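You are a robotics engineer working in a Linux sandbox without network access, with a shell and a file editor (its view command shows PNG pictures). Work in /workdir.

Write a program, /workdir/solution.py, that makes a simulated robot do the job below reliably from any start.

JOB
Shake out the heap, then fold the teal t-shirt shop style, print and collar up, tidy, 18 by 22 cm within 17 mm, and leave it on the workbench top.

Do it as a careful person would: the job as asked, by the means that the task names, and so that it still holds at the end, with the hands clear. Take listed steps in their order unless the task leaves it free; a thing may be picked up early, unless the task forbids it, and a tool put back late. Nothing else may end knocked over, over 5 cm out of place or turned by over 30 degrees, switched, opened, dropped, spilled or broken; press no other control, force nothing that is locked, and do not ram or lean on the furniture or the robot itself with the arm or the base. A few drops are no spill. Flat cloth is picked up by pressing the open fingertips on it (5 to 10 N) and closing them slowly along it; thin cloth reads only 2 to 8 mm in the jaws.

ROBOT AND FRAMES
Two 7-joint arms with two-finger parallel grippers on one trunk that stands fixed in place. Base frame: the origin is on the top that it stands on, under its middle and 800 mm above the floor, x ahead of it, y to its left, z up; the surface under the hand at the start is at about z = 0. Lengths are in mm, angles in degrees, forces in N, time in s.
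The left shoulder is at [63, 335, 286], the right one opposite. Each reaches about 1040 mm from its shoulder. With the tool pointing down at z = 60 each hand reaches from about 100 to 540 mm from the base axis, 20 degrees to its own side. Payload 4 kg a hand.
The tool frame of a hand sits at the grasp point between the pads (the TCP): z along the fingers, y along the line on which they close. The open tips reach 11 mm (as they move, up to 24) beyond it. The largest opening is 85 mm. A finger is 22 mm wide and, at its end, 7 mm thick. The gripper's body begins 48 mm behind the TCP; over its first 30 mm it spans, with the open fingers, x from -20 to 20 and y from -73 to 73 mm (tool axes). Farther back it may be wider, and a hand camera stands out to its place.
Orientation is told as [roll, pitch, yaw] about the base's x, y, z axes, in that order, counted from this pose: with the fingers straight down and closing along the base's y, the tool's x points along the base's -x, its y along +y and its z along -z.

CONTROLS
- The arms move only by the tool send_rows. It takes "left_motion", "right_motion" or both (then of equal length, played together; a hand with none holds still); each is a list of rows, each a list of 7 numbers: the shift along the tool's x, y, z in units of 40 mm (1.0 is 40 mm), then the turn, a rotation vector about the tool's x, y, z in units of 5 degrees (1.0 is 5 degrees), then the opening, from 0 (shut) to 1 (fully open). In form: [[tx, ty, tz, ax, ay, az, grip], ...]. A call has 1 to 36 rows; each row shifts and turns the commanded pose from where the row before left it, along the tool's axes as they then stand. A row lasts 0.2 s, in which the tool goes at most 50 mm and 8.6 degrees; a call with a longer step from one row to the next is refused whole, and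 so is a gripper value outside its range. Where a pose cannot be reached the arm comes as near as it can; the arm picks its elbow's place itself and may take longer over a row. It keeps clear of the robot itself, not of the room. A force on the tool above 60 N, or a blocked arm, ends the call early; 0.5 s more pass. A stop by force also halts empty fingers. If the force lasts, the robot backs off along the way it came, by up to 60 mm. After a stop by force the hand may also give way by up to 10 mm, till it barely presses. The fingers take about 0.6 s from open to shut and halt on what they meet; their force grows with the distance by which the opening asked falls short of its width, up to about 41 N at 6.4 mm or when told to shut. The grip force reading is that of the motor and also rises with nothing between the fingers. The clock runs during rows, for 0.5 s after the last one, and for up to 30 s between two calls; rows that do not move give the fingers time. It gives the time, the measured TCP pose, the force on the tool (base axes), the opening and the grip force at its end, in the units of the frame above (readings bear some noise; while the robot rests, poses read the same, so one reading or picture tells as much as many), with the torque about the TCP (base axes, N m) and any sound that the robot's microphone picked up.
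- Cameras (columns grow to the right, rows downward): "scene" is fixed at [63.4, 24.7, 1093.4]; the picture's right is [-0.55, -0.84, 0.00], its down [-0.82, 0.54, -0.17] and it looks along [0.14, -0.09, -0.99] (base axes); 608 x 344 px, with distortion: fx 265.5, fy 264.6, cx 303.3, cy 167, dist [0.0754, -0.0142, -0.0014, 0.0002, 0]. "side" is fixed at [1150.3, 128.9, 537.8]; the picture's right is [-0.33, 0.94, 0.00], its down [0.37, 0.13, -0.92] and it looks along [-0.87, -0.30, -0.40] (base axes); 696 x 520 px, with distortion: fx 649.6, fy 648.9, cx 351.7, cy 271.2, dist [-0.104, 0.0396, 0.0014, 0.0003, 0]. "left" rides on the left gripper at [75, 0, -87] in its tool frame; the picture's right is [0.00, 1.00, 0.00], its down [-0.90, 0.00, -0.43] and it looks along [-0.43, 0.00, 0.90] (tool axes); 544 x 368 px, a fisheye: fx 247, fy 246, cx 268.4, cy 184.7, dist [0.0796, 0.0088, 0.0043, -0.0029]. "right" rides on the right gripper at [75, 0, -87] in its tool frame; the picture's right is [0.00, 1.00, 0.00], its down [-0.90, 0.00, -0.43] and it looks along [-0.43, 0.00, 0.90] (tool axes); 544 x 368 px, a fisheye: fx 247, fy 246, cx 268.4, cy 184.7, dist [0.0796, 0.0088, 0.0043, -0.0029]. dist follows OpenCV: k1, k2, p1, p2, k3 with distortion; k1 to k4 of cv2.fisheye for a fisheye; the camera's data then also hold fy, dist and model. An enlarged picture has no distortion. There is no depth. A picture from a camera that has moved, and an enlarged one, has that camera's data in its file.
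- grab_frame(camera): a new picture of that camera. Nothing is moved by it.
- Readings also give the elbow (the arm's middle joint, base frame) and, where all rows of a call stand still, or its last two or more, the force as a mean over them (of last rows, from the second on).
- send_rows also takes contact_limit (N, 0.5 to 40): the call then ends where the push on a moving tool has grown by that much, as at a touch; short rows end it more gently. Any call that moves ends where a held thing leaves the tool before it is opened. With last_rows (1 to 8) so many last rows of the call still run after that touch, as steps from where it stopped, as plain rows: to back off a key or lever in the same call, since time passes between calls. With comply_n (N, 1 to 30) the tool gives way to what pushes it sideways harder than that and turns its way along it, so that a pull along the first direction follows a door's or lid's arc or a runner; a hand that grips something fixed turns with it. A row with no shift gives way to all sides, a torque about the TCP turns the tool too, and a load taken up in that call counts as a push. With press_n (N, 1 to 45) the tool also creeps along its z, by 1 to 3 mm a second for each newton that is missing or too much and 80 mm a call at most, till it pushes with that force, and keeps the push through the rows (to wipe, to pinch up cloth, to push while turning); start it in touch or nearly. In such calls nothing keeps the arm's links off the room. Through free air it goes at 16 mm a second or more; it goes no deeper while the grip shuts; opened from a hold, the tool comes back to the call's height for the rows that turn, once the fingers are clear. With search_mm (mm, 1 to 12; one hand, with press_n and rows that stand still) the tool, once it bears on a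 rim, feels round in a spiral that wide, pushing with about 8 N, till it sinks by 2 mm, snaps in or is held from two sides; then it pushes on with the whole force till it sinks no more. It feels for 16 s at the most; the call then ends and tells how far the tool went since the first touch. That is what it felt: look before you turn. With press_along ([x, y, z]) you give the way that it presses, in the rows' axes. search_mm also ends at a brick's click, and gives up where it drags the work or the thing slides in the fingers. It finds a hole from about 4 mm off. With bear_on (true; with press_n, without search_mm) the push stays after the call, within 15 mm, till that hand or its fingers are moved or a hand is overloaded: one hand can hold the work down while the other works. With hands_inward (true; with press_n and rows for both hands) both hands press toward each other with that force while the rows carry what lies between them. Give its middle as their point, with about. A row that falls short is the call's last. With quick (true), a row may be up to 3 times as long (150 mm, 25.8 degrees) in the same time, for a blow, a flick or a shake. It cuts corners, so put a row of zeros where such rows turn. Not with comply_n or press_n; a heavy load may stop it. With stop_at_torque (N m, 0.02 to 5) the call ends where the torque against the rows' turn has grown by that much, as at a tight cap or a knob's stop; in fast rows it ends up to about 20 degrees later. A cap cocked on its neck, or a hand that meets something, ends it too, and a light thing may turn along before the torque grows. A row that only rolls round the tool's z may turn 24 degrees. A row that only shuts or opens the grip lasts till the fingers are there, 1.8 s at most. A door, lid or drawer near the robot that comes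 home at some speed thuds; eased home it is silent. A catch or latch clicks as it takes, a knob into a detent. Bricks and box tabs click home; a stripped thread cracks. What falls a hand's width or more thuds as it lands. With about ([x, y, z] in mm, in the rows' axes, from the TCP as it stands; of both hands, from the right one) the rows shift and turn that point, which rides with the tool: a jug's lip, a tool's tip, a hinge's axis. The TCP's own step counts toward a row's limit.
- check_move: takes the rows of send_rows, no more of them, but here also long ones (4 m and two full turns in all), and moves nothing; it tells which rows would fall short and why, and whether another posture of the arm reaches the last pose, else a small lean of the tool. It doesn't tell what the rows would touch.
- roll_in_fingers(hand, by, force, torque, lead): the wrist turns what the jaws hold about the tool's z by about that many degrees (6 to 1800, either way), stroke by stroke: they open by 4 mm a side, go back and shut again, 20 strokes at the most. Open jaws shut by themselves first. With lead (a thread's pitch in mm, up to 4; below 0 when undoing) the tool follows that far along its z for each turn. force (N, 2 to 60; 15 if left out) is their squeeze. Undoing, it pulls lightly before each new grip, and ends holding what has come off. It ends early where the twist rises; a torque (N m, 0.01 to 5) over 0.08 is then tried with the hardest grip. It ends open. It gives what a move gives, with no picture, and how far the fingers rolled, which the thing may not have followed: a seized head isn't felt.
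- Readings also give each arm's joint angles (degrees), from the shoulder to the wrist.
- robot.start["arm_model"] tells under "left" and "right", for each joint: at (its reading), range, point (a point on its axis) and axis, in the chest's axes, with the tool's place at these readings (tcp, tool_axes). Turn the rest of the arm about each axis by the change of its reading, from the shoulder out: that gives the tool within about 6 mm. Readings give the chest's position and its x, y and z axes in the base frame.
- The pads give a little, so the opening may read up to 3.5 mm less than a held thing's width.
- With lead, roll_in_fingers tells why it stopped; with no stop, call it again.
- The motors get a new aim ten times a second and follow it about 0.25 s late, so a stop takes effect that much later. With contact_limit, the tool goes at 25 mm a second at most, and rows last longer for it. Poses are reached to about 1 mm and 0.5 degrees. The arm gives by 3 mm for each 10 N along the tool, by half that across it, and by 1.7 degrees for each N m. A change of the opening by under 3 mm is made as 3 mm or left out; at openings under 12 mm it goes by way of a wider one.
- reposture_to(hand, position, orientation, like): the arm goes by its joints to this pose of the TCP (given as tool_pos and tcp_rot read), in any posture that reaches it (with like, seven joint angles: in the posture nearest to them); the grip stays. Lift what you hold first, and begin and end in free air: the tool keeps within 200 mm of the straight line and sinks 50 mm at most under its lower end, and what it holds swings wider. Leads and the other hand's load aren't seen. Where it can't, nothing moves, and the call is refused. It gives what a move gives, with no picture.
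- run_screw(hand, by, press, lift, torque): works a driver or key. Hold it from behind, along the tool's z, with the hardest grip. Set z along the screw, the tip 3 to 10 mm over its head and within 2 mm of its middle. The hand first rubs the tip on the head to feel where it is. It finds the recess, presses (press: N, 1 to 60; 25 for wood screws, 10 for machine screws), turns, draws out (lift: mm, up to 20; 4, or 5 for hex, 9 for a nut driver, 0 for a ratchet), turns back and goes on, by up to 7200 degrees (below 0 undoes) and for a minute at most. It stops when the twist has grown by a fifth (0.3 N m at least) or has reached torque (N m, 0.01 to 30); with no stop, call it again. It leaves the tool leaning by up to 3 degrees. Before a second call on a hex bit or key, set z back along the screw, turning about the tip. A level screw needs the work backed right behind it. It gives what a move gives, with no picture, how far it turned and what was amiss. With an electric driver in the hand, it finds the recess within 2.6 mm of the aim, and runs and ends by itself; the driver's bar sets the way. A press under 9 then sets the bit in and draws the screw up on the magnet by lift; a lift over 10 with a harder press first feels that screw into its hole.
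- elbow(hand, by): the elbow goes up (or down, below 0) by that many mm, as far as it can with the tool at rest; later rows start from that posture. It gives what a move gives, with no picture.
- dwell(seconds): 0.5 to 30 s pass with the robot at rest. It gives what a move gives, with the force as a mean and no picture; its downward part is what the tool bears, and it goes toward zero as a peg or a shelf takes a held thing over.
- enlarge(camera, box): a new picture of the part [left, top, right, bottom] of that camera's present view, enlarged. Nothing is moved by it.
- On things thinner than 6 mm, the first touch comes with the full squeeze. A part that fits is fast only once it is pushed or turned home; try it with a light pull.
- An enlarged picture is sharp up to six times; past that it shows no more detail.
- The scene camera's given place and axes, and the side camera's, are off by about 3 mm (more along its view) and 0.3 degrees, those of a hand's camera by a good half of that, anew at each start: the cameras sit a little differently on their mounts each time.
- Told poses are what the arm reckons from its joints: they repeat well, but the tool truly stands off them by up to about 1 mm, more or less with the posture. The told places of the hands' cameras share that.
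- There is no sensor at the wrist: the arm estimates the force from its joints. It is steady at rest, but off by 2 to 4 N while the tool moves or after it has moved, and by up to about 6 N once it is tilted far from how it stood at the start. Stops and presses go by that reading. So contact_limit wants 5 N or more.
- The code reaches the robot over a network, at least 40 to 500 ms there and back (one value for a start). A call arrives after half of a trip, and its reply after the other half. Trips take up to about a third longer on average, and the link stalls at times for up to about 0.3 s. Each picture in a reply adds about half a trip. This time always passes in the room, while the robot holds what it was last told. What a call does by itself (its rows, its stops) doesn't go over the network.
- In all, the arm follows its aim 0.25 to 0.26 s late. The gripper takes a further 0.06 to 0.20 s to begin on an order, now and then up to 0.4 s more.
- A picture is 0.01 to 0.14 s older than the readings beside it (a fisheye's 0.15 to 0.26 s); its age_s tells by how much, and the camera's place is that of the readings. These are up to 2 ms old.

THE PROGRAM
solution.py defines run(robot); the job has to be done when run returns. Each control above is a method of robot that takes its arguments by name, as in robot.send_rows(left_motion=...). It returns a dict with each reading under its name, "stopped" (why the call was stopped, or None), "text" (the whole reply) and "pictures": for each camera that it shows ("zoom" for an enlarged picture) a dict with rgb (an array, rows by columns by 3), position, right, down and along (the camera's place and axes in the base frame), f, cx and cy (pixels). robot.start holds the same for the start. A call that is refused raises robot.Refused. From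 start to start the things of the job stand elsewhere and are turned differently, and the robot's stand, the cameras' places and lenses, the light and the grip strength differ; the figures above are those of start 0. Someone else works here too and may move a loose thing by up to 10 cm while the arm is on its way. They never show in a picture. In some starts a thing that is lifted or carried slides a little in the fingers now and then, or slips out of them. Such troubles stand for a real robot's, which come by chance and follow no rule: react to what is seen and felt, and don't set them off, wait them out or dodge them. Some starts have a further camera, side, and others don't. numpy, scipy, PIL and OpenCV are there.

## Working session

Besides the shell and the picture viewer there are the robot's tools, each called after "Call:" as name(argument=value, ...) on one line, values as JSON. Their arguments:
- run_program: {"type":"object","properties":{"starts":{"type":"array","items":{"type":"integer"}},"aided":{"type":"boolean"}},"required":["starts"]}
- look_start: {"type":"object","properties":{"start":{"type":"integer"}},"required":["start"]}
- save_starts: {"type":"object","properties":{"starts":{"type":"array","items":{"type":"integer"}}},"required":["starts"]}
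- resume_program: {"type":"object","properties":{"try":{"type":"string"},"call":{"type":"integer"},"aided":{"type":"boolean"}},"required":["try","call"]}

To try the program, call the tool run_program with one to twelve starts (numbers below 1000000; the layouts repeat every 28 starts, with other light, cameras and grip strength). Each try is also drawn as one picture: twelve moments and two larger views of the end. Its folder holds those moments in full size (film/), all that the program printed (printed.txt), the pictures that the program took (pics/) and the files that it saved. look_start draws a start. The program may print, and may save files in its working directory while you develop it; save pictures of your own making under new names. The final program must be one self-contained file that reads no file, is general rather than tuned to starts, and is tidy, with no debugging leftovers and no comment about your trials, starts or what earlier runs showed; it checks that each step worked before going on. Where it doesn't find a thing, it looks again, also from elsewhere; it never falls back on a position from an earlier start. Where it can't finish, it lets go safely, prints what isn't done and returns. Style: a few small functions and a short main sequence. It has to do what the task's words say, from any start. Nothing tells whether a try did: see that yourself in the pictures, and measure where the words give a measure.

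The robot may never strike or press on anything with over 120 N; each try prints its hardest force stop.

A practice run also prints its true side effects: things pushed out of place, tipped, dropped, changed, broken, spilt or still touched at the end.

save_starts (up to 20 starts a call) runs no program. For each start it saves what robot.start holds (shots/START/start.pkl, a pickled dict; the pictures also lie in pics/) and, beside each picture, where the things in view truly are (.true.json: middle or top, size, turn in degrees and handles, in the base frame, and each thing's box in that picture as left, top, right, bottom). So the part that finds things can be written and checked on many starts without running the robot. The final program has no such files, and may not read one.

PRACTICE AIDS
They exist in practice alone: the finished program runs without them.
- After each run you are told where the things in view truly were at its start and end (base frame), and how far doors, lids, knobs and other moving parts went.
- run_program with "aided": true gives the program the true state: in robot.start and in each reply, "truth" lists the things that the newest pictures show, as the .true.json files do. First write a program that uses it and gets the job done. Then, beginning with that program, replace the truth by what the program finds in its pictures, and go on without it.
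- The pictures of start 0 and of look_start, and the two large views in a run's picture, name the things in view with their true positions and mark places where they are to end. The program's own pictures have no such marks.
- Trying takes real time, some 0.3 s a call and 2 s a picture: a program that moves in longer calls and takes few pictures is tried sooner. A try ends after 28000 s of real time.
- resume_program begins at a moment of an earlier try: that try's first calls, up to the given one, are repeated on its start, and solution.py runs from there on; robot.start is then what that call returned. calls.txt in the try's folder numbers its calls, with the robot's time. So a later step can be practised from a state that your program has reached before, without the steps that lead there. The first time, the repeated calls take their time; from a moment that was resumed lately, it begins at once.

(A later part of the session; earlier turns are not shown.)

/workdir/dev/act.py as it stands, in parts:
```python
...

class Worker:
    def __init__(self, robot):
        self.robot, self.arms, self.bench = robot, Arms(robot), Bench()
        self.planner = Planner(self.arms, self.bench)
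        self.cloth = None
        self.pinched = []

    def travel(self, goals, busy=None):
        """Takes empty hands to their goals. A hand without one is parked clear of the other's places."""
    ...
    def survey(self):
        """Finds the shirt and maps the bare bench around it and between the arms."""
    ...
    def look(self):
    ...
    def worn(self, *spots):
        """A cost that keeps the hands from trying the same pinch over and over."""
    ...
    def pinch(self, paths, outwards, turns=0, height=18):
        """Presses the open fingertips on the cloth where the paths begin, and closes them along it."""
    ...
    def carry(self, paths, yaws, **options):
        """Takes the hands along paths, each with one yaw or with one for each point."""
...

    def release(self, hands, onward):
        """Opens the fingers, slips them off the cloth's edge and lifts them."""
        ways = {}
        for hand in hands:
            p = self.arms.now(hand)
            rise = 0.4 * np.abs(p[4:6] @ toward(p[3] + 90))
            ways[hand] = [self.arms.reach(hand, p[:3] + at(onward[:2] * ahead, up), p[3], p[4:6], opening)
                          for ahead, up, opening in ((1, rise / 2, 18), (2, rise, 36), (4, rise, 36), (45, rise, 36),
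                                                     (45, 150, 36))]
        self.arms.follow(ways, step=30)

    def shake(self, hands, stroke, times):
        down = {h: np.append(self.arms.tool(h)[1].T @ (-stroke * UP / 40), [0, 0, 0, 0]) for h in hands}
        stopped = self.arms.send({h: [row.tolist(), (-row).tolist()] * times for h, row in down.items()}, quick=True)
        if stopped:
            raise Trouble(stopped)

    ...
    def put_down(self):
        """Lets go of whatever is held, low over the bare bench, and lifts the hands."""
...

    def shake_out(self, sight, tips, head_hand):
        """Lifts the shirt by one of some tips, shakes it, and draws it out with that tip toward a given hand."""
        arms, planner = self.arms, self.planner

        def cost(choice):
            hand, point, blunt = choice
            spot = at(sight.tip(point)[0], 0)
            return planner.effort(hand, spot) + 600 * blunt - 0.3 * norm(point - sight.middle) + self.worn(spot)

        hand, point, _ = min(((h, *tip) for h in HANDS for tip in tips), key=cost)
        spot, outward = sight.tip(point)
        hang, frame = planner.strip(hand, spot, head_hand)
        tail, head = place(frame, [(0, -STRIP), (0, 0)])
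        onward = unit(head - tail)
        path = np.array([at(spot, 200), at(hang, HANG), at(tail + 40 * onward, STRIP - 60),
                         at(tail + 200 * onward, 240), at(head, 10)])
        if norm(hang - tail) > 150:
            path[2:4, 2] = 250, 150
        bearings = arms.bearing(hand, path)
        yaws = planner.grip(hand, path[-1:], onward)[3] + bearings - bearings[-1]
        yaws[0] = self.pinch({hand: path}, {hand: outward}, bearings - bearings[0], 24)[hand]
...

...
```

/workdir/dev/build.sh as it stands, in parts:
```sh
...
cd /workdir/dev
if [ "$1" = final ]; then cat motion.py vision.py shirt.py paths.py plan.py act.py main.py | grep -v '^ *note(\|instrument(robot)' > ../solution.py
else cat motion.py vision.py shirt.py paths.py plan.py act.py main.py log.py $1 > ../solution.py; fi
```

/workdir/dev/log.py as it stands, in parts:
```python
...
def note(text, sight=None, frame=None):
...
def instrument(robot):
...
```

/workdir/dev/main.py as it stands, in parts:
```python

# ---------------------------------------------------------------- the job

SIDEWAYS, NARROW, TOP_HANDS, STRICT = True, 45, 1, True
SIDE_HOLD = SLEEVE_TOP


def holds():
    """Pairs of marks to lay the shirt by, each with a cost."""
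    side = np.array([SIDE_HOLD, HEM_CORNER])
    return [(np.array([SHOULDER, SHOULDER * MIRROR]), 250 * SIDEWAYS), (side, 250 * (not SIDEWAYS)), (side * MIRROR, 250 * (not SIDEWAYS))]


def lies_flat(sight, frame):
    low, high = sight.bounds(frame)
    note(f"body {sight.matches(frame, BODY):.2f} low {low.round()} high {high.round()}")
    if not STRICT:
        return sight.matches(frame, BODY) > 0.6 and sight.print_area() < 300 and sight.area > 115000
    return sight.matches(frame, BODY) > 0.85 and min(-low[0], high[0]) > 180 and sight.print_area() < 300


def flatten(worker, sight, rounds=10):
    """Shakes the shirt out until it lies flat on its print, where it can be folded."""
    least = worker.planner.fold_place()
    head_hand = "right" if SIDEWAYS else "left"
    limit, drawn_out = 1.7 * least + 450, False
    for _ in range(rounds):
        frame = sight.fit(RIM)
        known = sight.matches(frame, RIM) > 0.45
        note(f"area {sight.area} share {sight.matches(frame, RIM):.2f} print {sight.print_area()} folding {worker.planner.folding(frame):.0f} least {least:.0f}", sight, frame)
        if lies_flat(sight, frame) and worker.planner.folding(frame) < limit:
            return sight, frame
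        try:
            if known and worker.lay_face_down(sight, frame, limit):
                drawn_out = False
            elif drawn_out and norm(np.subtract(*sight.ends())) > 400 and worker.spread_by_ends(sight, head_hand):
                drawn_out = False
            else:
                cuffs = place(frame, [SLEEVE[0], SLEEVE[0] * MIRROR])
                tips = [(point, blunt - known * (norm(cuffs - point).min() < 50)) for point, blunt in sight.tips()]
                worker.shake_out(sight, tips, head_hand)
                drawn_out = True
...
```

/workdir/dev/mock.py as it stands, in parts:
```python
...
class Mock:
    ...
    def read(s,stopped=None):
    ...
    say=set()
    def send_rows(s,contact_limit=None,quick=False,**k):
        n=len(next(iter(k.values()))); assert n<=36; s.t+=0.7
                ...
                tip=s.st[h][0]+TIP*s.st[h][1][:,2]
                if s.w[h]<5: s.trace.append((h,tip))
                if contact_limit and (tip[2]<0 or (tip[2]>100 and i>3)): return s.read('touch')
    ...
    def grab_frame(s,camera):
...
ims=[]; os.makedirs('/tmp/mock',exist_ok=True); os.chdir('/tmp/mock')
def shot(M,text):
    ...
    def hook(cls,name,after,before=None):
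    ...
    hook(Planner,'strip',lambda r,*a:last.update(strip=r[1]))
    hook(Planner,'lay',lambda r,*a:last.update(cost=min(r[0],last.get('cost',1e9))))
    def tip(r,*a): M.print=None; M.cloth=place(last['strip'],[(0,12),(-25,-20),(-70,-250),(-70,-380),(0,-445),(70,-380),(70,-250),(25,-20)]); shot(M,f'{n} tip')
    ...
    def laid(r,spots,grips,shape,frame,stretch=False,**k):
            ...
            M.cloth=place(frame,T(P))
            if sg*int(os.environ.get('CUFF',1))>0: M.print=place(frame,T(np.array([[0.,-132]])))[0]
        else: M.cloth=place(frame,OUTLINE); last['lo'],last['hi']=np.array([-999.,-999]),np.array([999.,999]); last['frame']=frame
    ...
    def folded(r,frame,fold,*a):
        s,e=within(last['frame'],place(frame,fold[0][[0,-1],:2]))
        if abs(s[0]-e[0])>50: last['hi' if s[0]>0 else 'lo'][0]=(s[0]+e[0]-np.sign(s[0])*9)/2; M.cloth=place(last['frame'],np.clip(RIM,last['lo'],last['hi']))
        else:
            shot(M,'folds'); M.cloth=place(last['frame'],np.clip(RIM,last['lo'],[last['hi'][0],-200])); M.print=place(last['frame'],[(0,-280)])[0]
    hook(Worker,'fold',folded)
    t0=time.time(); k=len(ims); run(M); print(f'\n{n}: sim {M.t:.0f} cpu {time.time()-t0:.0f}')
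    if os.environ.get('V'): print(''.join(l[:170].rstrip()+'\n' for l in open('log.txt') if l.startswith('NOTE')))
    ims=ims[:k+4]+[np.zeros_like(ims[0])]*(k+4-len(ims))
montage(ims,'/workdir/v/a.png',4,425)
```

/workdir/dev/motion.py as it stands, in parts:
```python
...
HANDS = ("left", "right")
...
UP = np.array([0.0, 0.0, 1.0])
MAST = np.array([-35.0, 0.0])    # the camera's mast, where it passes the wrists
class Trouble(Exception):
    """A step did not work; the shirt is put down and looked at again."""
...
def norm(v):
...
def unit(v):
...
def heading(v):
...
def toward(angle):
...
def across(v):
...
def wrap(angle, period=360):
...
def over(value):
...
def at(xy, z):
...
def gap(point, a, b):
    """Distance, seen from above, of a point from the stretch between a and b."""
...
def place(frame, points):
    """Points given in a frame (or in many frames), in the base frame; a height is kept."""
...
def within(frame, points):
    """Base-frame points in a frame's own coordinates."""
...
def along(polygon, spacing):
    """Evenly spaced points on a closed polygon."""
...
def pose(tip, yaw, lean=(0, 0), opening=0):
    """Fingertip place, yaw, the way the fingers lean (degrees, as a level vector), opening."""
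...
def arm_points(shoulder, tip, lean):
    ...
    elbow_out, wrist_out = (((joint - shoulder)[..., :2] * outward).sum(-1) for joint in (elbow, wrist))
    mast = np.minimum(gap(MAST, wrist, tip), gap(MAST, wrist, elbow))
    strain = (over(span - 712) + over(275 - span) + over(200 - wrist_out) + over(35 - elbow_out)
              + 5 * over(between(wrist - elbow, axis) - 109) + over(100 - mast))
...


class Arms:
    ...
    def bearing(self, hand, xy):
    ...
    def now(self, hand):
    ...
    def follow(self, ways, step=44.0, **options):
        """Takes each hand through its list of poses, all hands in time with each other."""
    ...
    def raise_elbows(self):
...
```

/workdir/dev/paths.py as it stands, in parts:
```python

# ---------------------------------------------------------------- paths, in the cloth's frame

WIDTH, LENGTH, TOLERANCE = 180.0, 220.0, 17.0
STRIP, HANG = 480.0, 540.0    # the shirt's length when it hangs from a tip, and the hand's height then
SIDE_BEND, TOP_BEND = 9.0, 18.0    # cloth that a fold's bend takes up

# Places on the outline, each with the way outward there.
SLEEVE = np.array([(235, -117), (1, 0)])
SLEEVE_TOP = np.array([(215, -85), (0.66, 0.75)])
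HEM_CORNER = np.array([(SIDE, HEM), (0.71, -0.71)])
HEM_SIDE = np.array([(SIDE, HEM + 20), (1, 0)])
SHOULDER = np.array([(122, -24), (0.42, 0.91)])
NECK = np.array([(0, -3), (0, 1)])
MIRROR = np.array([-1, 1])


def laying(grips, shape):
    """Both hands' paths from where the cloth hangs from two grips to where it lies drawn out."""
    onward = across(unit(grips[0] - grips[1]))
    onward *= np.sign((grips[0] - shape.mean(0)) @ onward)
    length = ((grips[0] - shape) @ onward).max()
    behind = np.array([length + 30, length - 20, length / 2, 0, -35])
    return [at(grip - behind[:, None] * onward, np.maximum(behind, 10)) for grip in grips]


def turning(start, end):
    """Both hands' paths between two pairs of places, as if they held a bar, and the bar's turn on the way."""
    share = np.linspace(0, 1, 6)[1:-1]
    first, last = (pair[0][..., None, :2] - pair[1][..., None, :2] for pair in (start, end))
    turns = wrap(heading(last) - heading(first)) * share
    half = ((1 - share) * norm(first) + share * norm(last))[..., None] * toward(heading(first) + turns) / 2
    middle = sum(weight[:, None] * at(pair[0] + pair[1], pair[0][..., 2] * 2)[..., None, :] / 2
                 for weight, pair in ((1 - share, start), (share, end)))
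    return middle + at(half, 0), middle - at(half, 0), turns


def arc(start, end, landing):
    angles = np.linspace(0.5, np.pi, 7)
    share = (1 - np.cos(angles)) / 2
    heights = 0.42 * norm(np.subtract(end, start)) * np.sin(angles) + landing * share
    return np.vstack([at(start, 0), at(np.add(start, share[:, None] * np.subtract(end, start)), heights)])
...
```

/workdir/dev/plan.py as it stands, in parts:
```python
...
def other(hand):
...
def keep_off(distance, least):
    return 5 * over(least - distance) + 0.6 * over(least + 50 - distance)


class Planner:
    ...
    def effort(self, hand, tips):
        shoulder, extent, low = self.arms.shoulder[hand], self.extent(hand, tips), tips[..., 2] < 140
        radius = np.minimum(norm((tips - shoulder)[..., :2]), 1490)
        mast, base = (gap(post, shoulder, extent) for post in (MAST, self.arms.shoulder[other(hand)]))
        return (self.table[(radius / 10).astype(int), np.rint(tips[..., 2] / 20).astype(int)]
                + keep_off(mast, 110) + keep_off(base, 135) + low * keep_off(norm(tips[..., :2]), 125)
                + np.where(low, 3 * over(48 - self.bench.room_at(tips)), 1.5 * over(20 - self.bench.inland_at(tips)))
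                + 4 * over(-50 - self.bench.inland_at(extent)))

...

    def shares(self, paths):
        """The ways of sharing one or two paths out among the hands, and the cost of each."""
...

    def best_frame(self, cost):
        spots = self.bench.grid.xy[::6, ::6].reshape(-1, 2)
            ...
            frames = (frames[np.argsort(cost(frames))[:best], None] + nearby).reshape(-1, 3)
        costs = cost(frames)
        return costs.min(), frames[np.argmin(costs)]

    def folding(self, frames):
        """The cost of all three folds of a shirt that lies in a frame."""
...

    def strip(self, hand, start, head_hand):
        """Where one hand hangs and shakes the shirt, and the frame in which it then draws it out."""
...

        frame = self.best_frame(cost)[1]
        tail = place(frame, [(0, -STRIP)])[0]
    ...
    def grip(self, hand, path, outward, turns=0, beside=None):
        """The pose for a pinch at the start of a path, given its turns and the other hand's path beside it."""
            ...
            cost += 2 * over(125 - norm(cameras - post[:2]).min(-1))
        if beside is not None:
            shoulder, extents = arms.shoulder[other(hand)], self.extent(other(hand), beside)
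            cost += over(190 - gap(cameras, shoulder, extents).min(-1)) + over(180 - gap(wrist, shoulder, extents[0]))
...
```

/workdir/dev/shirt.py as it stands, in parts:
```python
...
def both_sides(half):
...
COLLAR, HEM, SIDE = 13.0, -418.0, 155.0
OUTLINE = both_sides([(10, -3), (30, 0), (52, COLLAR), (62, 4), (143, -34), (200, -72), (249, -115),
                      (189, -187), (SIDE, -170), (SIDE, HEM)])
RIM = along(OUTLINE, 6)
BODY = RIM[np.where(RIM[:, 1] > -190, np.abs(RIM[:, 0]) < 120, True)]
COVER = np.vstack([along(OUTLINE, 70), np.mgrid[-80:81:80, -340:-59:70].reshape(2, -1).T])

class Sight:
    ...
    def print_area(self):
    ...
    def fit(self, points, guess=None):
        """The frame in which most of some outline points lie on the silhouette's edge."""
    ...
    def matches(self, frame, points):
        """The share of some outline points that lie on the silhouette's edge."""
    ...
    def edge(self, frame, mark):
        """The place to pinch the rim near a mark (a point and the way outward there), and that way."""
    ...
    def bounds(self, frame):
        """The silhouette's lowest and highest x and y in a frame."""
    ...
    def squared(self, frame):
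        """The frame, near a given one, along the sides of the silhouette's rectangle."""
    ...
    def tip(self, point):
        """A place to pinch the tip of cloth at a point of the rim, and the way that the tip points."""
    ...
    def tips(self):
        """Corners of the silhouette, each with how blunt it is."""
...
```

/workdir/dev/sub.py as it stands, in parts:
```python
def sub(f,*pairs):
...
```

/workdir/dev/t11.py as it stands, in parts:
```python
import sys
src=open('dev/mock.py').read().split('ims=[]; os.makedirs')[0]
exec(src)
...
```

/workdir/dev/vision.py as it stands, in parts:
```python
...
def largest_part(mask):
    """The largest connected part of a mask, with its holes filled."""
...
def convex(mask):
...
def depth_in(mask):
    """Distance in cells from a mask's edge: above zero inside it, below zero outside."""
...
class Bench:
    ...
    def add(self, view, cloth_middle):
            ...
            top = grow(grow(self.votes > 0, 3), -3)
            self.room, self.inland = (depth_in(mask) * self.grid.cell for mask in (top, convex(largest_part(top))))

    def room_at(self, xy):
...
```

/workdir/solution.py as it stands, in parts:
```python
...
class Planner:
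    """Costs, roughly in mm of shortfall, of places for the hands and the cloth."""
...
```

```bash
cd /workdir; mkdir -p dev/old8; cp dev/{motion,vision,shirt,paths,plan,act,main,mock}.py dev/old8/; python3 - <<'EOF'
import sys; sys.path.insert(0,'dev')
from sub import sub
sub('motion.py','''    mast = np.minimum(gap(MAST, wrist, tip), gap(MAST, wrist, elbow))
''','''    mast = np.minimum(gap(MAST / 3, wrist, tip), gap(MAST * 1.4, wrist, elbow))
''')
sub('vision.py','''            self.room, self.inland = (depth_in(mask) * self.grid.cell for mask in (top, convex(largest_part(top))))
''','''            hull = convex(largest_part(top))
            self.room, self.inland = depth_in(top & hull) * self.grid.cell, depth_in(hull) * self.grid.cell
''')
sub('shirt.py','along(OUTLINE, 70)','along(OUTLINE, 50)')
open('dev/paths.py','w').write('''

# ---------------------------------------------------------------- paths, in the cloth's frame

WIDTH, LENGTH, TOLERANCE = 180.0, 220.0, 17.0
STRIP, HANG = 480.0, 540.0    # the shirt's length when it hangs from a tip, and the hand's height then
SIDE_BEND, TOP_BEND = 9.0, 18.0    # cloth that a fold's bend takes up
MIRROR = np.array([-1, 1])
TILT = 0

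# Marks: places on the outline, each with the way outward there.
SLEEVE = np.array([(235, -117), (1, 0)])
HEM_CORNER = np.array([(SIDE, HEM), (0.71, -0.71)])
HEM_SIDE = np.array([(SIDE, HEM + 20), (1, 0)])
SHOULDER = np.array([(72, 0), (0, 1)])

# Pairs of marks to lay the shirt by, each with the stretches of its outline that have to lie open for that.
SIDE_HOLD = np.array([HEM_CORNER, SLEEVE]), [RIM[(RIM[:, 0] > 40) & ((RIM[:, 1] > -80) == top)] for top in (0, 1)]
HEM_HOLD = np.array([HEM_CORNER, HEM_CORNER * MIRROR]), [RIM[RIM[:, 1] < -300]]


def laying(grips, shape):
    """Both hands' paths from where the cloth hangs from two grips to where it lies drawn out."""
    onward = across(unit(grips[0] - grips[1]))
    onward *= np.sign((grips[0] - shape.mean(0)) @ onward)
    if TILT:
        onward = np.rint(onward)
    lengths = grips @ onward - (shape @ onward).min()
    behind = np.stack([lengths + 30, lengths - 20, lengths - lengths.mean() / 2, [0, 0], [-30, -30]], 1)
    return at(grips[:, None] - behind[..., None] * onward, np.maximum(behind, 10))


def turning(start, end):
    """Both hands' paths between two pairs of places, as if they held a bar, and the bar's turn on the way."""
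    share = np.linspace(0, 1, 6)[1:-1]
    first, last = (pair[0][..., None, :2] - pair[1][..., None, :2] for pair in (start, end))
    turns = wrap(heading(last) - heading(first)) * share
    half = ((1 - share) * norm(first) + share * norm(last))[..., None] * toward(heading(first) + turns) / 2
    middle = sum(weight[:, None] * (pair[0] + pair[1])[..., None, :] / 2
                 for weight, pair in ((1 - share, start), (share, end)))
    return middle + at(half, 0), middle - at(half, 0), turns


def arc(start, end, landing):
    angles = np.linspace(0.5, np.pi, 7)
    share = (1 - np.cos(angles)) / 2
    heights = 0.42 * norm(np.subtract(end, start)) * np.sin(angles) + landing * share
    return np.vstack([at(start, 0), at(np.add(start, share[:, None] * np.subtract(end, start)), heights)])


LAND = 12, 16, 22


def side_fold(grips, crease):
    """The paths that fold a side over along x = crease."""
    return [arc((x, y), (2 * crease - x + np.sign(crease) * SIDE_BEND, y), LAND[int(y > -200)]) for x, y in grips]


def top_fold(grips):
    """The paths that fold the collar's end down onto the hem."""
    return [arc((x, y), (x, 2 * (COLLAR - LENGTH) - y - TOP_BEND), LAND[2]) for x, y in grips]


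FOLDS = [*(side_fold([(side * 225, -117), (side * 140, HEM + 20)], side * WIDTH / 2) for side in (1, -1)),
         top_fold([(72, -17), (-72, -17)])]
''')
s=open('dev/plan.py').read()
a,b=s.index('    def shares('),s.index('    def best_frame(')
s=s[:a]+'''    def pair(self, frames, paths):
        """The cost of two paths in a frame, when they are shared out among the hands in the better way."""
        paths = [place(frames, path[::2] if len(path) < 8 else path[[0, 2, 4, -1]]) for path in paths]
        return np.minimum(self.paths(*paths), self.paths(*paths[::-1]))

    def folding(self, frames, folds=FOLDS):
        return sum(self.pair(frames, fold) for fold in folds)

    def cramped(self, points, margin=15):
        """The cost of cloth that lies at some points: worst against the robot, milder near anything else."""
        posts = np.min([norm(points - post[:2]) for post in (np.zeros(2), *self.arms.shoulder.values())], 0)
        short = over(margin - self.bench.room_at(points)) + 2 * over(70 - posts)
        return 2 * short.max(-1) + 5 * short.mean(-1)

'''+s[b:]
a,b=s.index('    def folding(self, frames):'),s.index('    def strip(')
s=s[:a]+'''    def lay(self, grips, shape, then, held=None):
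        """The cost of laying cloth by two grips (in its frame), and the best frame in view of what then follows."""
        def cost(frames):
            ways, turn = [place(frames, path) for path in laying(grips, shape)], 0
            if held is not None:
                *leads, turns = turning(at(held, 200), [way[..., 0, :] for way in ways])
                ways, turn = [np.concatenate(parts, -2) for parts in zip(leads, ways)], np.abs(turns[..., -1])
            return self.paths(*ways) + 0.15 * turn + self.cramped(place(frames, shape))

        frame = self.best_frame(lambda frames: cost(frames) + then(frames))
        return cost(frame), frame

    def lay_flat(self, grips, held=None):
        return self.lay(grips, COVER, lambda frames: np.minimum(0.3 * self.folding(frames, FOLDS[:2]), 80), held)

    def sleeve_hand(self):
        """The hand that had best hold the sleeve when the shirt is laid by its side."""
        grips = SIDE_HOLD[0][:, 0]
        return "left" if self.lay_flat(grips[::-1] * MIRROR)[0] + 60 < self.lay_flat(grips)[0] else "right"

    def slide(self, sight, frame, need):
        """The cheapest slide of the shirt to where a need is low: cost, hand, its steps, and the frame reached."""
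        plans = []
        for spot in sight.middle + place(frame * (0, 0, 1), [(0, 0), (0, 60), (0, -60)]):
            start = np.append(spot, frame[2])
            origin, shape = within(start, frame[None]), within(start, sight.rim[::len(sight.rim) // 40])

            def steps(ends):
                change = at(ends - start, wrap(ends[..., 2] - start[2]))
                return start + np.linspace(0, 1, 5)[:, None] * change[..., None, :]

            def pushing(way):
                radii = [norm(way[..., :2] - self.arms.shoulder[h][:2]) for h in HANDS]
                return np.array([(self.effort(h, at(way, 0)) + 5 * over(np.abs(radius - 485) - 220)
                                  + 3 * over(170 - norm(way[..., :2]))).max(-1) for h, radius in zip(HANDS, radii)])

            def reached(ends):
                return at(place(ends, origin)[..., 0, :], ends[..., 2])

            def cost(ends):
                way = steps(ends)
                change = way[..., -1, :] - start
                return (need(reached(ends)) + pushing(way).min(0) + self.cramped(place(way[..., 1:, :], shape)).max(-1)
                        + 0.1 * norm(change[..., :2]) + 0.3 * np.abs(change[..., 2]))

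            end = self.best_frame(cost)
            plans.append((cost(end) + 0.2 * norm(spot - sight.middle), HANDS[np.argmin(pushing(steps(end)))],
                          steps(end), reached(end)))
        return min(plans, key=lambda plan: plan[0])

'''+s[b:]
open('dev/plan.py','w').write(s)
sub('plan.py','return 5 * over(least - distance) + 0.6 * over(least + 50 - distance)','return 7 * over(least - distance) + 0.5 * over(least + 50 - distance)',
'''        costs = cost(frames)
        return costs.min(), frames[np.argmin(costs)]
''','''        return frames[np.argmin(cost(frames))]
''','frame = self.best_frame(cost)[1]','frame = self.best_frame(cost)',
'''        radius = np.minimum(norm((tips - shoulder)[..., :2]), 1490)
''','''        radius, room = np.minimum(norm((tips - shoulder)[..., :2]), 1490), self.bench.room_at(tips)
''','np.where(low, 3 * over(48 - self.bench.room_at(tips)), 1.5','np.where(low, 3 * over(48 - room) + 0.7 * over(80 - room), 1.5',
'''        if beside is not None:
''','''        knuckles = 60 * toward(yaw[..., None] + turns + 90)[..., [0, -1] if np.ndim(turns) else [0], :]
        cost += sum(over(15 - self.bench.room_at(path[[0, -1], :2] + side * knuckles)).max(-1) for side in (1, -1)) / 2
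        if beside is not None:
''')
s=open('dev/act.py').read()
a,b=s.index('    def release('),s.index('    def shake(')
s=s[:a]+'''    def release(self, hands, onward, style=0):
        """Opens the fingers, slips them off the cloth's edge and lifts them."""
        ways = {}
        for hand in hands:
            p = self.arms.now(hand)
            rise = 0.4 * np.abs(p[4:6] @ toward(p[3] + 90))
            ways[hand] = [self.arms.reach(hand, p[:3] + at(onward[:2] * ahead, up + rise), p[3], p[4:6], opening)
                          for ahead, up, opening in RELEASES[style]]
        self.arms.follow(ways, step=30)

'''+s[b:]
a=s.index('    def shake_out(')
s=s[:a]+'''    def shake_out(self, sight, tips):
        """Lifts the shirt by one of some tips, shakes it, and draws it out with that tip toward the tip's hand."""
        arms, planner = self.arms, self.planner

        def cost(choice):
            hand, point, blunt, _ = choice
            spot = at(sight.tip(point)[0], 0)
            return planner.effort(hand, spot) + 600 * blunt - 0.3 * norm(point - sight.middle) + self.worn(spot)

        hand, point, _, head_hand = min(((h, *tip) for h in HANDS for tip in tips), key=cost)
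        spot, outward = sight.tip(point)
        hang, frame = planner.strip(hand, spot, head_hand)
        tail, head = place(frame, [(0, -STRIP), (0, 0)])
        onward = unit(head - tail)
        path = np.array([at(spot, 200), at(hang, HANG), at(tail + 40 * onward, STRIP - 60),
                         at(tail + 200 * onward, 240), at(head, 10)])
        if norm(hang - tail) > 150:
            path[2:4, 2] = 250, 150
        bearings = arms.bearing(hand, path)
        yaws = planner.grip(hand, path[-1:], onward)[3] + bearings - bearings[-1]
        yaws[0] = self.pinch({hand: path}, {hand: outward}, bearings - bearings[0], 24)[hand]
        self.carry({hand: path[:2]}, {hand: [yaws[0], bearings[1] + 180]})
        arms.raise_elbows()
        self.shake([hand], 70, 3)
        self.carry({hand: path[2:3]}, {hand: yaws[2]})
        arms.raise_elbows()
        self.carry({hand: path[3:]}, {hand: yaws[3:]}, step=36)
        self.release([hand], onward, LAY_STYLE)
        self.cloth = (head + tail) / 2

    def lay(self, spots, grips, shape, frame, stretch=False):
        """Lifts the shirt by two places, shakes it, and lays it down drawn out in a frame."""
        arms = self.arms
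        ways = np.array([place(frame, path) for path in laying(grips, shape)])
        held = at([spot for spot, _ in spots], 120)
        *leads, turns = turning(held + 80 * UP, ways[:, 0])
        paths = dict(zip(HANDS, np.concatenate([held[:, None], leads, ways], 1)))
        turns = np.concatenate([[0], turns, np.full(ways.shape[1], turns[-1] + turns[0])])
        yaws = self.pinch(paths, {h: outward for h, (_, outward) in zip(HANDS, spots)}, turns)
        self.carry({h: path[:6] for h, path in paths.items()}, {h: yaws[h] + turns[:6] for h in HANDS})
        arms.raise_elbows()
        yaws = {h: yaws[h] + turns[-1] for h in HANDS}
        if stretch:
            apart = unit(ways[:, :1] - ways[::-1, :1])
            self.carry(dict(zip(HANDS, ways[:, :1] + 70 * apart)), yaws, step=8, contact_limit=5)
            ways += apart * (norm(arms.now("left")[:2] - arms.now("right")[:2]) - 16 - norm(grips[0] - grips[1])) / 2
            self.carry(dict(zip(HANDS, ways[:, :1])), yaws)
        self.shake(HANDS, 50, 2)
        self.carry(dict(zip(HANDS, ways[:, 1:4])), yaws, step=35)
        self.release(HANDS, unit(ways[0, -1] - ways[0, -2]), LAY_STYLE)
        self.cloth = place(frame, shape).mean(0)

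    def slide(self, sight, frame, need, later=None):
        """Slides the shirt under open fingertips, if a need is much lower elsewhere. Gives the frame reached."""
        arms = self.arms
        total = need if later is None else lambda frames: need(frames) + np.minimum(0.3 * later(frames), 60)
        if need(frame) < 110:
            return None
        cost, hand, steps, reached = self.planner.slide(sight, frame, total)
        note(f"slide need {need(frame):.0f} -> {need(reached):.0f} total {total(frame):.0f} -> {cost:.0f} {hand} {(steps[-1] - steps[0]).round()} to {reached.round()}")
        if cost > total(frame) - 30 or cost > LIMIT + 100:
            return None
        twists = steps[:, 2] - arms.bearing(hand, steps) - 180
        yaws = steps[:, 2] - (twists.min() + twists.max()) / 2
        start = pose(at(steps[0], 0), yaws[0], opening=60)
        self.travel({hand: start + pose(UP * 150, 0)}, steps)
        arms.follow({hand: [start + pose(UP * z, 0) for z in (100, 70, 50, 40)]})
        if not arms.follow({hand: [start - pose(UP * 20, 0)]}, step=5, contact_limit=6):
            raise Trouble("the fingers did not meet the bench")
        ends = [pose(at(steps[i], arms.now(hand)[2]), yaws[i], opening=60) for i in (0, -1)]
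        count = int(max(norm(ends[1][:2] - ends[0][:2]) / 16, abs(yaws[-1] - yaws[0]) / 4)) + 2
        arms.follow({hand: [ends[0], *np.linspace(*ends, count)]}, press_n=7)
        arms.follow({hand: [ends[1] + pose(UP * 150, 0)]})
        self.cloth = steps[-1, :2]
        return reached

    def spread_by_ends(self, sight, sleeve_hand):
        """Holds the drawn-out shirt by its two ends, so that it falls open. Tells whether both are in reach."""
        planner, ends = self.planner, [sight.tip(point) for point in sight.ends()]
        cost, spots = min(((planner.paths(*(at([spot], 0) for spot, _ in order)), order)
                           for order in (ends, ends[::-1])), key=lambda option: option[0])
        if cost + self.worn(*(spot for spot, _ in spots)) > LIMIT + 100:
            return False
        held = np.array([spot for spot, _ in spots])
        shape = along(both_sides([(235, 0), (190, -260), (90, -310)]), 50)
        plans = []
        for side in (1, -1):
            grips = np.array([(side, 0), (-side, 0)]) * 0.46 * norm(held[0] - held[1])
            tail = np.sign(grips[HANDS.index(other(sleeve_hand)), 0])
            later = {sleeve_hand: [(tail * 84, -285, 0)], other(sleeve_hand): [(tail * 235, 0, 0)]}

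            def then(frames):
                return np.minimum(0.4 * planner.paths(*(place(frames, later[h]) for h in HANDS)), 80)

            cost, frame = planner.lay(grips, shape, then, held)
            plans.append((cost + then(frame), frame, grips))
        _, frame, grips = min(plans, key=lambda plan: plan[0])
        self.lay(spots, grips, shape, frame, stretch=True)
        return True

    def lay_face_down(self, sight, frame):
        """Lays the shirt on its print by a side or by its hem, or first slides it there. Tells whether it did."""
        planner, plans = self.planner, []
        flip = MIRROR if sight.print_area() > 600 else 1
        for (marks, stretches), mirror, extra in [(SIDE_HOLD, 1, 0), (SIDE_HOLD, MIRROR, 0), (HEM_HOLD, 1, 250)][:2 + HEM_LAY]:
            spots = [sight.edge(frame, mark) for mark in marks * mirror]
            grips = within(frame, [spot for spot, _ in spots])
            if (min(sight.matches(frame, stretch * mirror) for stretch in stretches) > 0.5
                    and norm(grips - marks[:, 0] * mirror).max() < 50):
                for order in (slice(None), slice(None, None, -1)):
                    reach = planner.paths(*place(frame, at(grips[order], 0))[:, None])
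                    cost = planner.lay_flat(grips[order] * flip)[0]
                    note(f"option {grips[order].round().tolist()} lay {cost:.0f} reach {reach:.0f}")
                    if cost < LIMIT:
                        plans.append((cost + min(reach, 200) + extra + self.worn(*place(frame, grips)), spots[order], grips[order]))
        for _, spots, grips in sorted(plans, key=lambda plan: plan[0]):
            def reach(frames):
                return planner.paths(*(place(frames, at([grip], 0)) for grip in grips))

            if self.slide(sight, frame, reach) is not None:
                return True
            cost, goal = planner.lay_flat(grips * flip, place(frame, grips))
            note(f"lay {grips.round().tolist()} cost {cost:.0f} reach {reach(frame):.0f} goal {goal.round()}")
            if max(cost, reach(frame)) < LIMIT:
                self.lay(spots, grips * flip, COVER, goal)
                return True
        return False

    def fold(self, frame, fold):
        """Pinches the cloth where two paths begin and carries it over along them."""
        ways = [place(frame, path) for path in fold]
        paths = dict(zip(HANDS, min(ways, ways[::-1], key=lambda order: self.planner.paths(*order))))
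        note(f"fold cost {self.planner.pair(frame, fold):.0f} from {[p[0, :2].round().tolist() for p in fold]} to {[p[-1, :2].round().tolist() for p in fold]}")
        if self.planner.pair(frame, fold) > LIMIT:
            raise Trouble("the fold is out of reach")
        onward = unit(ways[0][-1, :2] - ways[0][0, :2])
        yaws = self.pinch(paths, dict.fromkeys(paths, onward))
        self.carry({h: path[1:] for h, path in paths.items()}, yaws, step=30)
        self.release(HANDS, onward, FOLD_STYLE)
'''
s=s.replace('''class Worker:''','''LIMIT = 380    # the highest cost of a step that is still tried
RELEASES = [((1, 0, 18), (2, 0, 36), (4, 0, 36), (45, 0, 36), (45, 150, 36)),
            ((0, 2, 14), (0, 5, 30), (0, 9, 44), (0, 30, 44), (0, 150, 44)),
            ((1, 1, 18), (2, 4, 36), (4, 8, 36), (36, 28, 36), (36, 150, 36))]
LAY_STYLE, FOLD_STYLE, HEM_LAY = 2, 2, 1


class Worker:''')
open('dev/act.py','w').write(s)
open('dev/main.py','w').write('''

# ---------------------------------------------------------------- the job

def lies_flat(sight, frame):
    low, high = sight.bounds(frame)
    note(f"body {sight.matches(frame, BODY):.2f} low {low.round()} high {high.round()}")
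    return sight.matches(frame, BODY) > 0.8 and min(-low[0], high[0]) > 180 and sight.print_area() < 300


def tips_to_lift(sight, frame, known, sleeve_hand):
    """The silhouette's tips, each with a cost and the hand that is to get it. Plain corners of the shirt come first."""
    for point, blunt in sight.tips():
        local = within(frame, point)
        near = RIM[norm(RIM - local) < 90]
        plain = known and len(near) > 10 and sight.matches(frame, near)
        yield point, blunt - plain, other(sleeve_hand) if plain and local[1] < -300 else sleeve_hand


def flatten(worker, sight):
    """Shakes the shirt out until it lies flat on its print."""
    sleeve_hand, drawn_out = worker.planner.sleeve_hand(), False
    for _ in range(ROUNDS):
        frame = sight.fit(RIM)
        known = sight.matches(frame, RIM) > 0.36 and sight.area > 75000
        note(f"area {sight.area} share {sight.matches(frame, RIM):.2f} print {sight.print_area()} folding {worker.planner.folding(frame):.0f} {sleeve_hand}", sight, frame)
        if lies_flat(sight, frame):
            return sight, frame
        if worker.arms.reading["time_s"] > DEADLINE:
            break
        try:
            if known and worker.lay_face_down(sight, frame):
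                drawn_out = False
            elif drawn_out and norm(np.subtract(*sight.ends())) > 400 and worker.spread_by_ends(sight, sleeve_hand):
                drawn_out = False
            else:
                worker.shake_out(sight, list(tips_to_lift(sight, frame, known, sleeve_hand)))
                drawn_out = True
        except Trouble as trouble:
            print("Starting a step over:", str(trouble)[:80])
            worker.put_down()
        sight = worker.look()
    raise Trouble("the shirt does not lie flat")


def find_again(worker, frame, folds_made):
    """Looks at the shirt and finds its frame anew, near a given one."""
    sight = worker.look()
    frame = sight.squared(frame) if folds_made > 1 else sight.fit(BODY[BODY[:, 0] < (200, 60)[folds_made]], frame)
    low, high = sight.bounds(frame)
    note(f"rect {(high - low).round()} low {low.round()} high {high.round()} fill {sight.area / (high - low).prod():.2f} print {sight.print_area()} frame {frame.round()}", sight, frame)
    return sight, frame


def next_fold(sight, frame, folds_made):
    """The paths of the next fold: one side onto the back, the other side, then the collar's end onto the hem."""
    def grips(*marks):
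        return within(frame, [sight.edge(frame, mark)[0] for mark in marks])

    if folds_made == 0:
        return side_fold(grips(SLEEVE, HEM_SIDE), WIDTH / 2)
    if folds_made == 1:
        return side_fold(grips(SLEEVE * MIRROR, HEM_SIDE * MIRROR), sight.bounds(frame)[1][0] - WIDTH)
    return top_fold(grips(SHOULDER, SHOULDER * MIRROR))


def fold_up(worker, sight, frame):
    planner = worker.planner
    for made in range(3):
        for _ in range(2):
            fold = next_fold(sight, frame, made)
            reached = worker.slide(sight, frame, lambda frames: planner.pair(frames, fold),
                                   lambda frames: planner.folding(frames, FOLDS[made + 1:]))
            if reached is None:
                break
            sight, frame = find_again(worker, reached, made)
        worker.fold(frame, next_fold(sight, frame, made))
        sight, frame = find_again(worker, frame, made + 1)
    low, high = sight.bounds(frame)
    print("size", (high - low).round(), f"fill {sight.area / (high - low).prod():.2f}")


def run(robot):
    robot = instrument(robot)
    worker = Worker(robot)
    try:
        fold_up(worker, *flatten(worker, worker.survey()))
        robot.grab_frame(camera="side")
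    except (Trouble, Lost) as trouble:
        print("Not done:", str(trouble)[:80])
        worker.put_down()


ROUNDS, DEADLINE = 12, 1e9
''')
s=open('dev/mock.py').read()
s=s.replace("def send_rows(s,contact_limit=None,quick=False,**k):","def send_rows(s,contact_limit=None,quick=False,press_n=None,**k):")
s=s.replace("if s.w[h]<5: s.trace","if s.w[h]<5 or press_n: s.trace")
s=s.replace("hook(Planner,'lay',lambda r,*a:last.update(cost=min(r[0],last.get('cost',1e9))))","hook(Planner,'lay',lambda r,*a:last.update(cost=r[0]))")
s=s.replace("""            if sg*int(os.environ.get('CUFF',1))>0:""","""            last['n']=last.get('n',0)+1
            if sg*int(os.environ.get('CUFF',1))*(-1)**(last['n']+1)>0:""")
s=s.replace("    hook(Worker,'fold',folded)","""    hook(Worker,'fold',folded)
    def slid(r,sight,frame,*a):
        if r is None: return
        M.cloth=place(r,within(frame,M.cloth))
        if M.print is not None: M.print=place(r,within(frame,M.print[None]))[0]
        if 'frame' in last: last['frame']=np.append(place(r,within(frame,last['frame'][None]))[0],last['frame'][2]+r[2]-frame[2])
        shot(M,'slide')
    hook(Worker,'slide',slid)""")
s=s.replace("""            shot(M,'folds'); M.cloth""","""            shot(M,'top'); M.cloth""").replace("""np.clip(RIM,last['lo'],last['hi']))
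        else""","""np.clip(RIM,last['lo'],last['hi'])); s[0]<0 and shot(M,'sides')
        else""")
s=s.replace("ims=ims[:k+4]+[np.zeros_like(ims[0])]*(k+4-len(ims))","ims=ims[:k+10]; ims+=[np.zeros_like(ims[0])]*(-len(ims)%5)").replace("'/workdir/v/a.png',4,425","'/workdir/v/a.png',5,340")
open('dev/mock.py','w').write(s)
EOF
dev/build.sh x0.py; rm -f v/a.png; V=1 python3 dev/mock.py 0 4 6 2>&1 | grep -v 'body\|area\|rect' | cut -c1-200
```

```text
  0 tip [];  lay 46 [];  lay 55 [];  slide [];  sides [];  slide [];  top [];size [183. 221.] fill 0.98

0: sim 207 cpu 43
NOTE #46 t=69.8 option [[-144.0, -406.0], [-234.0, -113.0]] lay 39 reach 40
NOTE #46 t=69.8 option [[-234.0, -113.0], [-144.0, -406.0]] lay 92 reach 10
NOTE #46 t=69.8 lay [[-144.0, -406.0], [-234.0, -113.0]] cost 55 reach 40 goal [ 204. -400.  136.]
NOTE #62 t=101.7 fold cost 29 from [[233.0, -114.0], [140.0, -397.0]] to [[-44.0, -114.0], [49.0, -397.0]]
NOTE #76 t=124.0 slide need 110 -> 12 total 170 -> 77 left [ -1.   7. -16.] to [ 177. -342.  120.]
NOTE #88 t=140.7 fold cost 17 from [[-233.0, -115.0], [-140.0, -400.0]] to [[46.0, -115.0], [-47.0, -400.0]]
NOTE #102 t=163.2 slide need 1028 -> 291 total 1028 -> 336 left [-46.   3. -83.] to [204.  11.  37.]
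NOTE #114 t=183.1 slide need 263 -> 259 total 263 -> 260 left [3. 5. 0.] to [207.  16.  37.]
NOTE #114 t=183.1 fold cost 263 from [[55.0, -3.0], [-57.0, -7.0]] to [[55.0, -429.0], [-57.0, -425.0]]

  4 tip ['r strain 0 j7 173 z 266'];  lay 109 [];  lay 111 [];  slide [];  sides [];  slide [];  top [];size [180. 221.] fill 0.98

4: sim 207 cpu 35
NOTE #46 t=70.8 option [[-145.0, -407.0], [-230.0, -114.0]] lay 102 reach 0
NOTE #46 t=70.8 option [[-230.0, -114.0], [-145.0, -407.0]] lay 89 reach 768
NOTE #46 t=70.8 lay [[-145.0, -407.0], [-230.0, -114.0]] cost 111 reach 0 goal [ 224. -372.  150.]
NOTE #62 t=101.1 fold cost 37 from [[234.0, -115.0], [141.0, -394.0]] to [[-45.0, -115.0], [48.0, -394.0]]
NOTE #76 t=123.4 slide need 306 -> 6 total 366 -> 110 left [-87. -19.  71.] to [ 378. -418. -139.]
NOTE #88 t=142.7 fold cost 28 from [[-232.0, -114.0], [-141.0, -403.0]] to [[48.0, -114.0], [-43.0, -403.0]]
NOTE #102 t=165.0 slide need 1305 -> 299 total 1305 -> 317 left [113. 143.  -0.] to [ 488. -279. -139.]
NOTE #114 t=183.1 slide need 286 -> 286 total 286 -> 286 left [-0. -0. -1.] to [ 485. -280. -140.]
NOTE #114 t=183.1 fold cost 286 from [[54.0, -5.0], [-55.0, -3.0]] to [[54.0, -427.0], [-55.0, -429.0]]

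  6 tip [];  lay 169 [];  slide ['r strain 26 j7 4 z 150'];  lay 311 ['l strain 0 j7 229 z 10', 'r strain 35 j7 15 z 490'];  slide ['r strain 27 j7 26 z 148', 'r strain 31 j7 -26 z 150'];Not done: the

6: sim 179 cpu 38
NOTE #45 t=69.0 option [[-144.0, -408.0], [-232.0, -115.0]] lay 329 reach 208
NOTE #45 t=69.0 option [[-232.0, -115.0], [-144.0, -408.0]] lay 433 reach 4592
NOTE #45 t=69.0 slide need 208 -> 32 total 208 -> 109 right [ -9. -45.  -8.] to [ 377.  217. -125.]
NOTE #57 t=85.3 option [[-144.0, -405.0], [-231.0, -115.0]] lay 321 reach 32
NOTE #57 t=85.3 option [[-231.0, -115.0], [-144.0, -405.0]] lay 414 reach 4265
NOTE #57 t=85.3 lay [[-144.0, -405.0], [-231.0, -115.0]] cost 311 reach 32 goal [364. 364. -91.]
NOTE #79 t=120.9 slide need 1027 -> 74 total 1087 -> 292 right [-18.   1.  53.] to [292. 480. -38.]
NOTE #103 t=149.2 fold cost 77 from [[233.0, -115.0], [141.0, -402.0]] to [[-44.0, -115.0], [48.0, -402.0]]
NOTE #123 t=176.4 slide need 1039 -> 67 total 1099 -> 715 right [ 43. -82. -86.] to [ 308.  196. -124.]
NOTE #123 t=176.4 fold cost 1039 from [[-233.0, -113.0], [-139.0, -401.0]] to [[47.0, -113.0], [-47.0, -401.0]]
```

```bash
cd /workdir; ls -la dev/{paths,plan,act,main,mock}.py solution.py
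```

```text
-rw-r--r-- 1 agent agent 15532 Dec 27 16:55 dev/act.py
-rw-r--r-- 1 agent agent  4077 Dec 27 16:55 dev/main.py
-rw-r--r-- 1 agent agent  7387 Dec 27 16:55 dev/mock.py
-rw-r--r-- 1 agent agent  2934 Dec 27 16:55 dev/paths.py
-rw-r--r-- 1 agent agent 12113 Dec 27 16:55 dev/plan.py
-rw-r--r-- 1 agent agent 62375 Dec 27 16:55 solution.py
```

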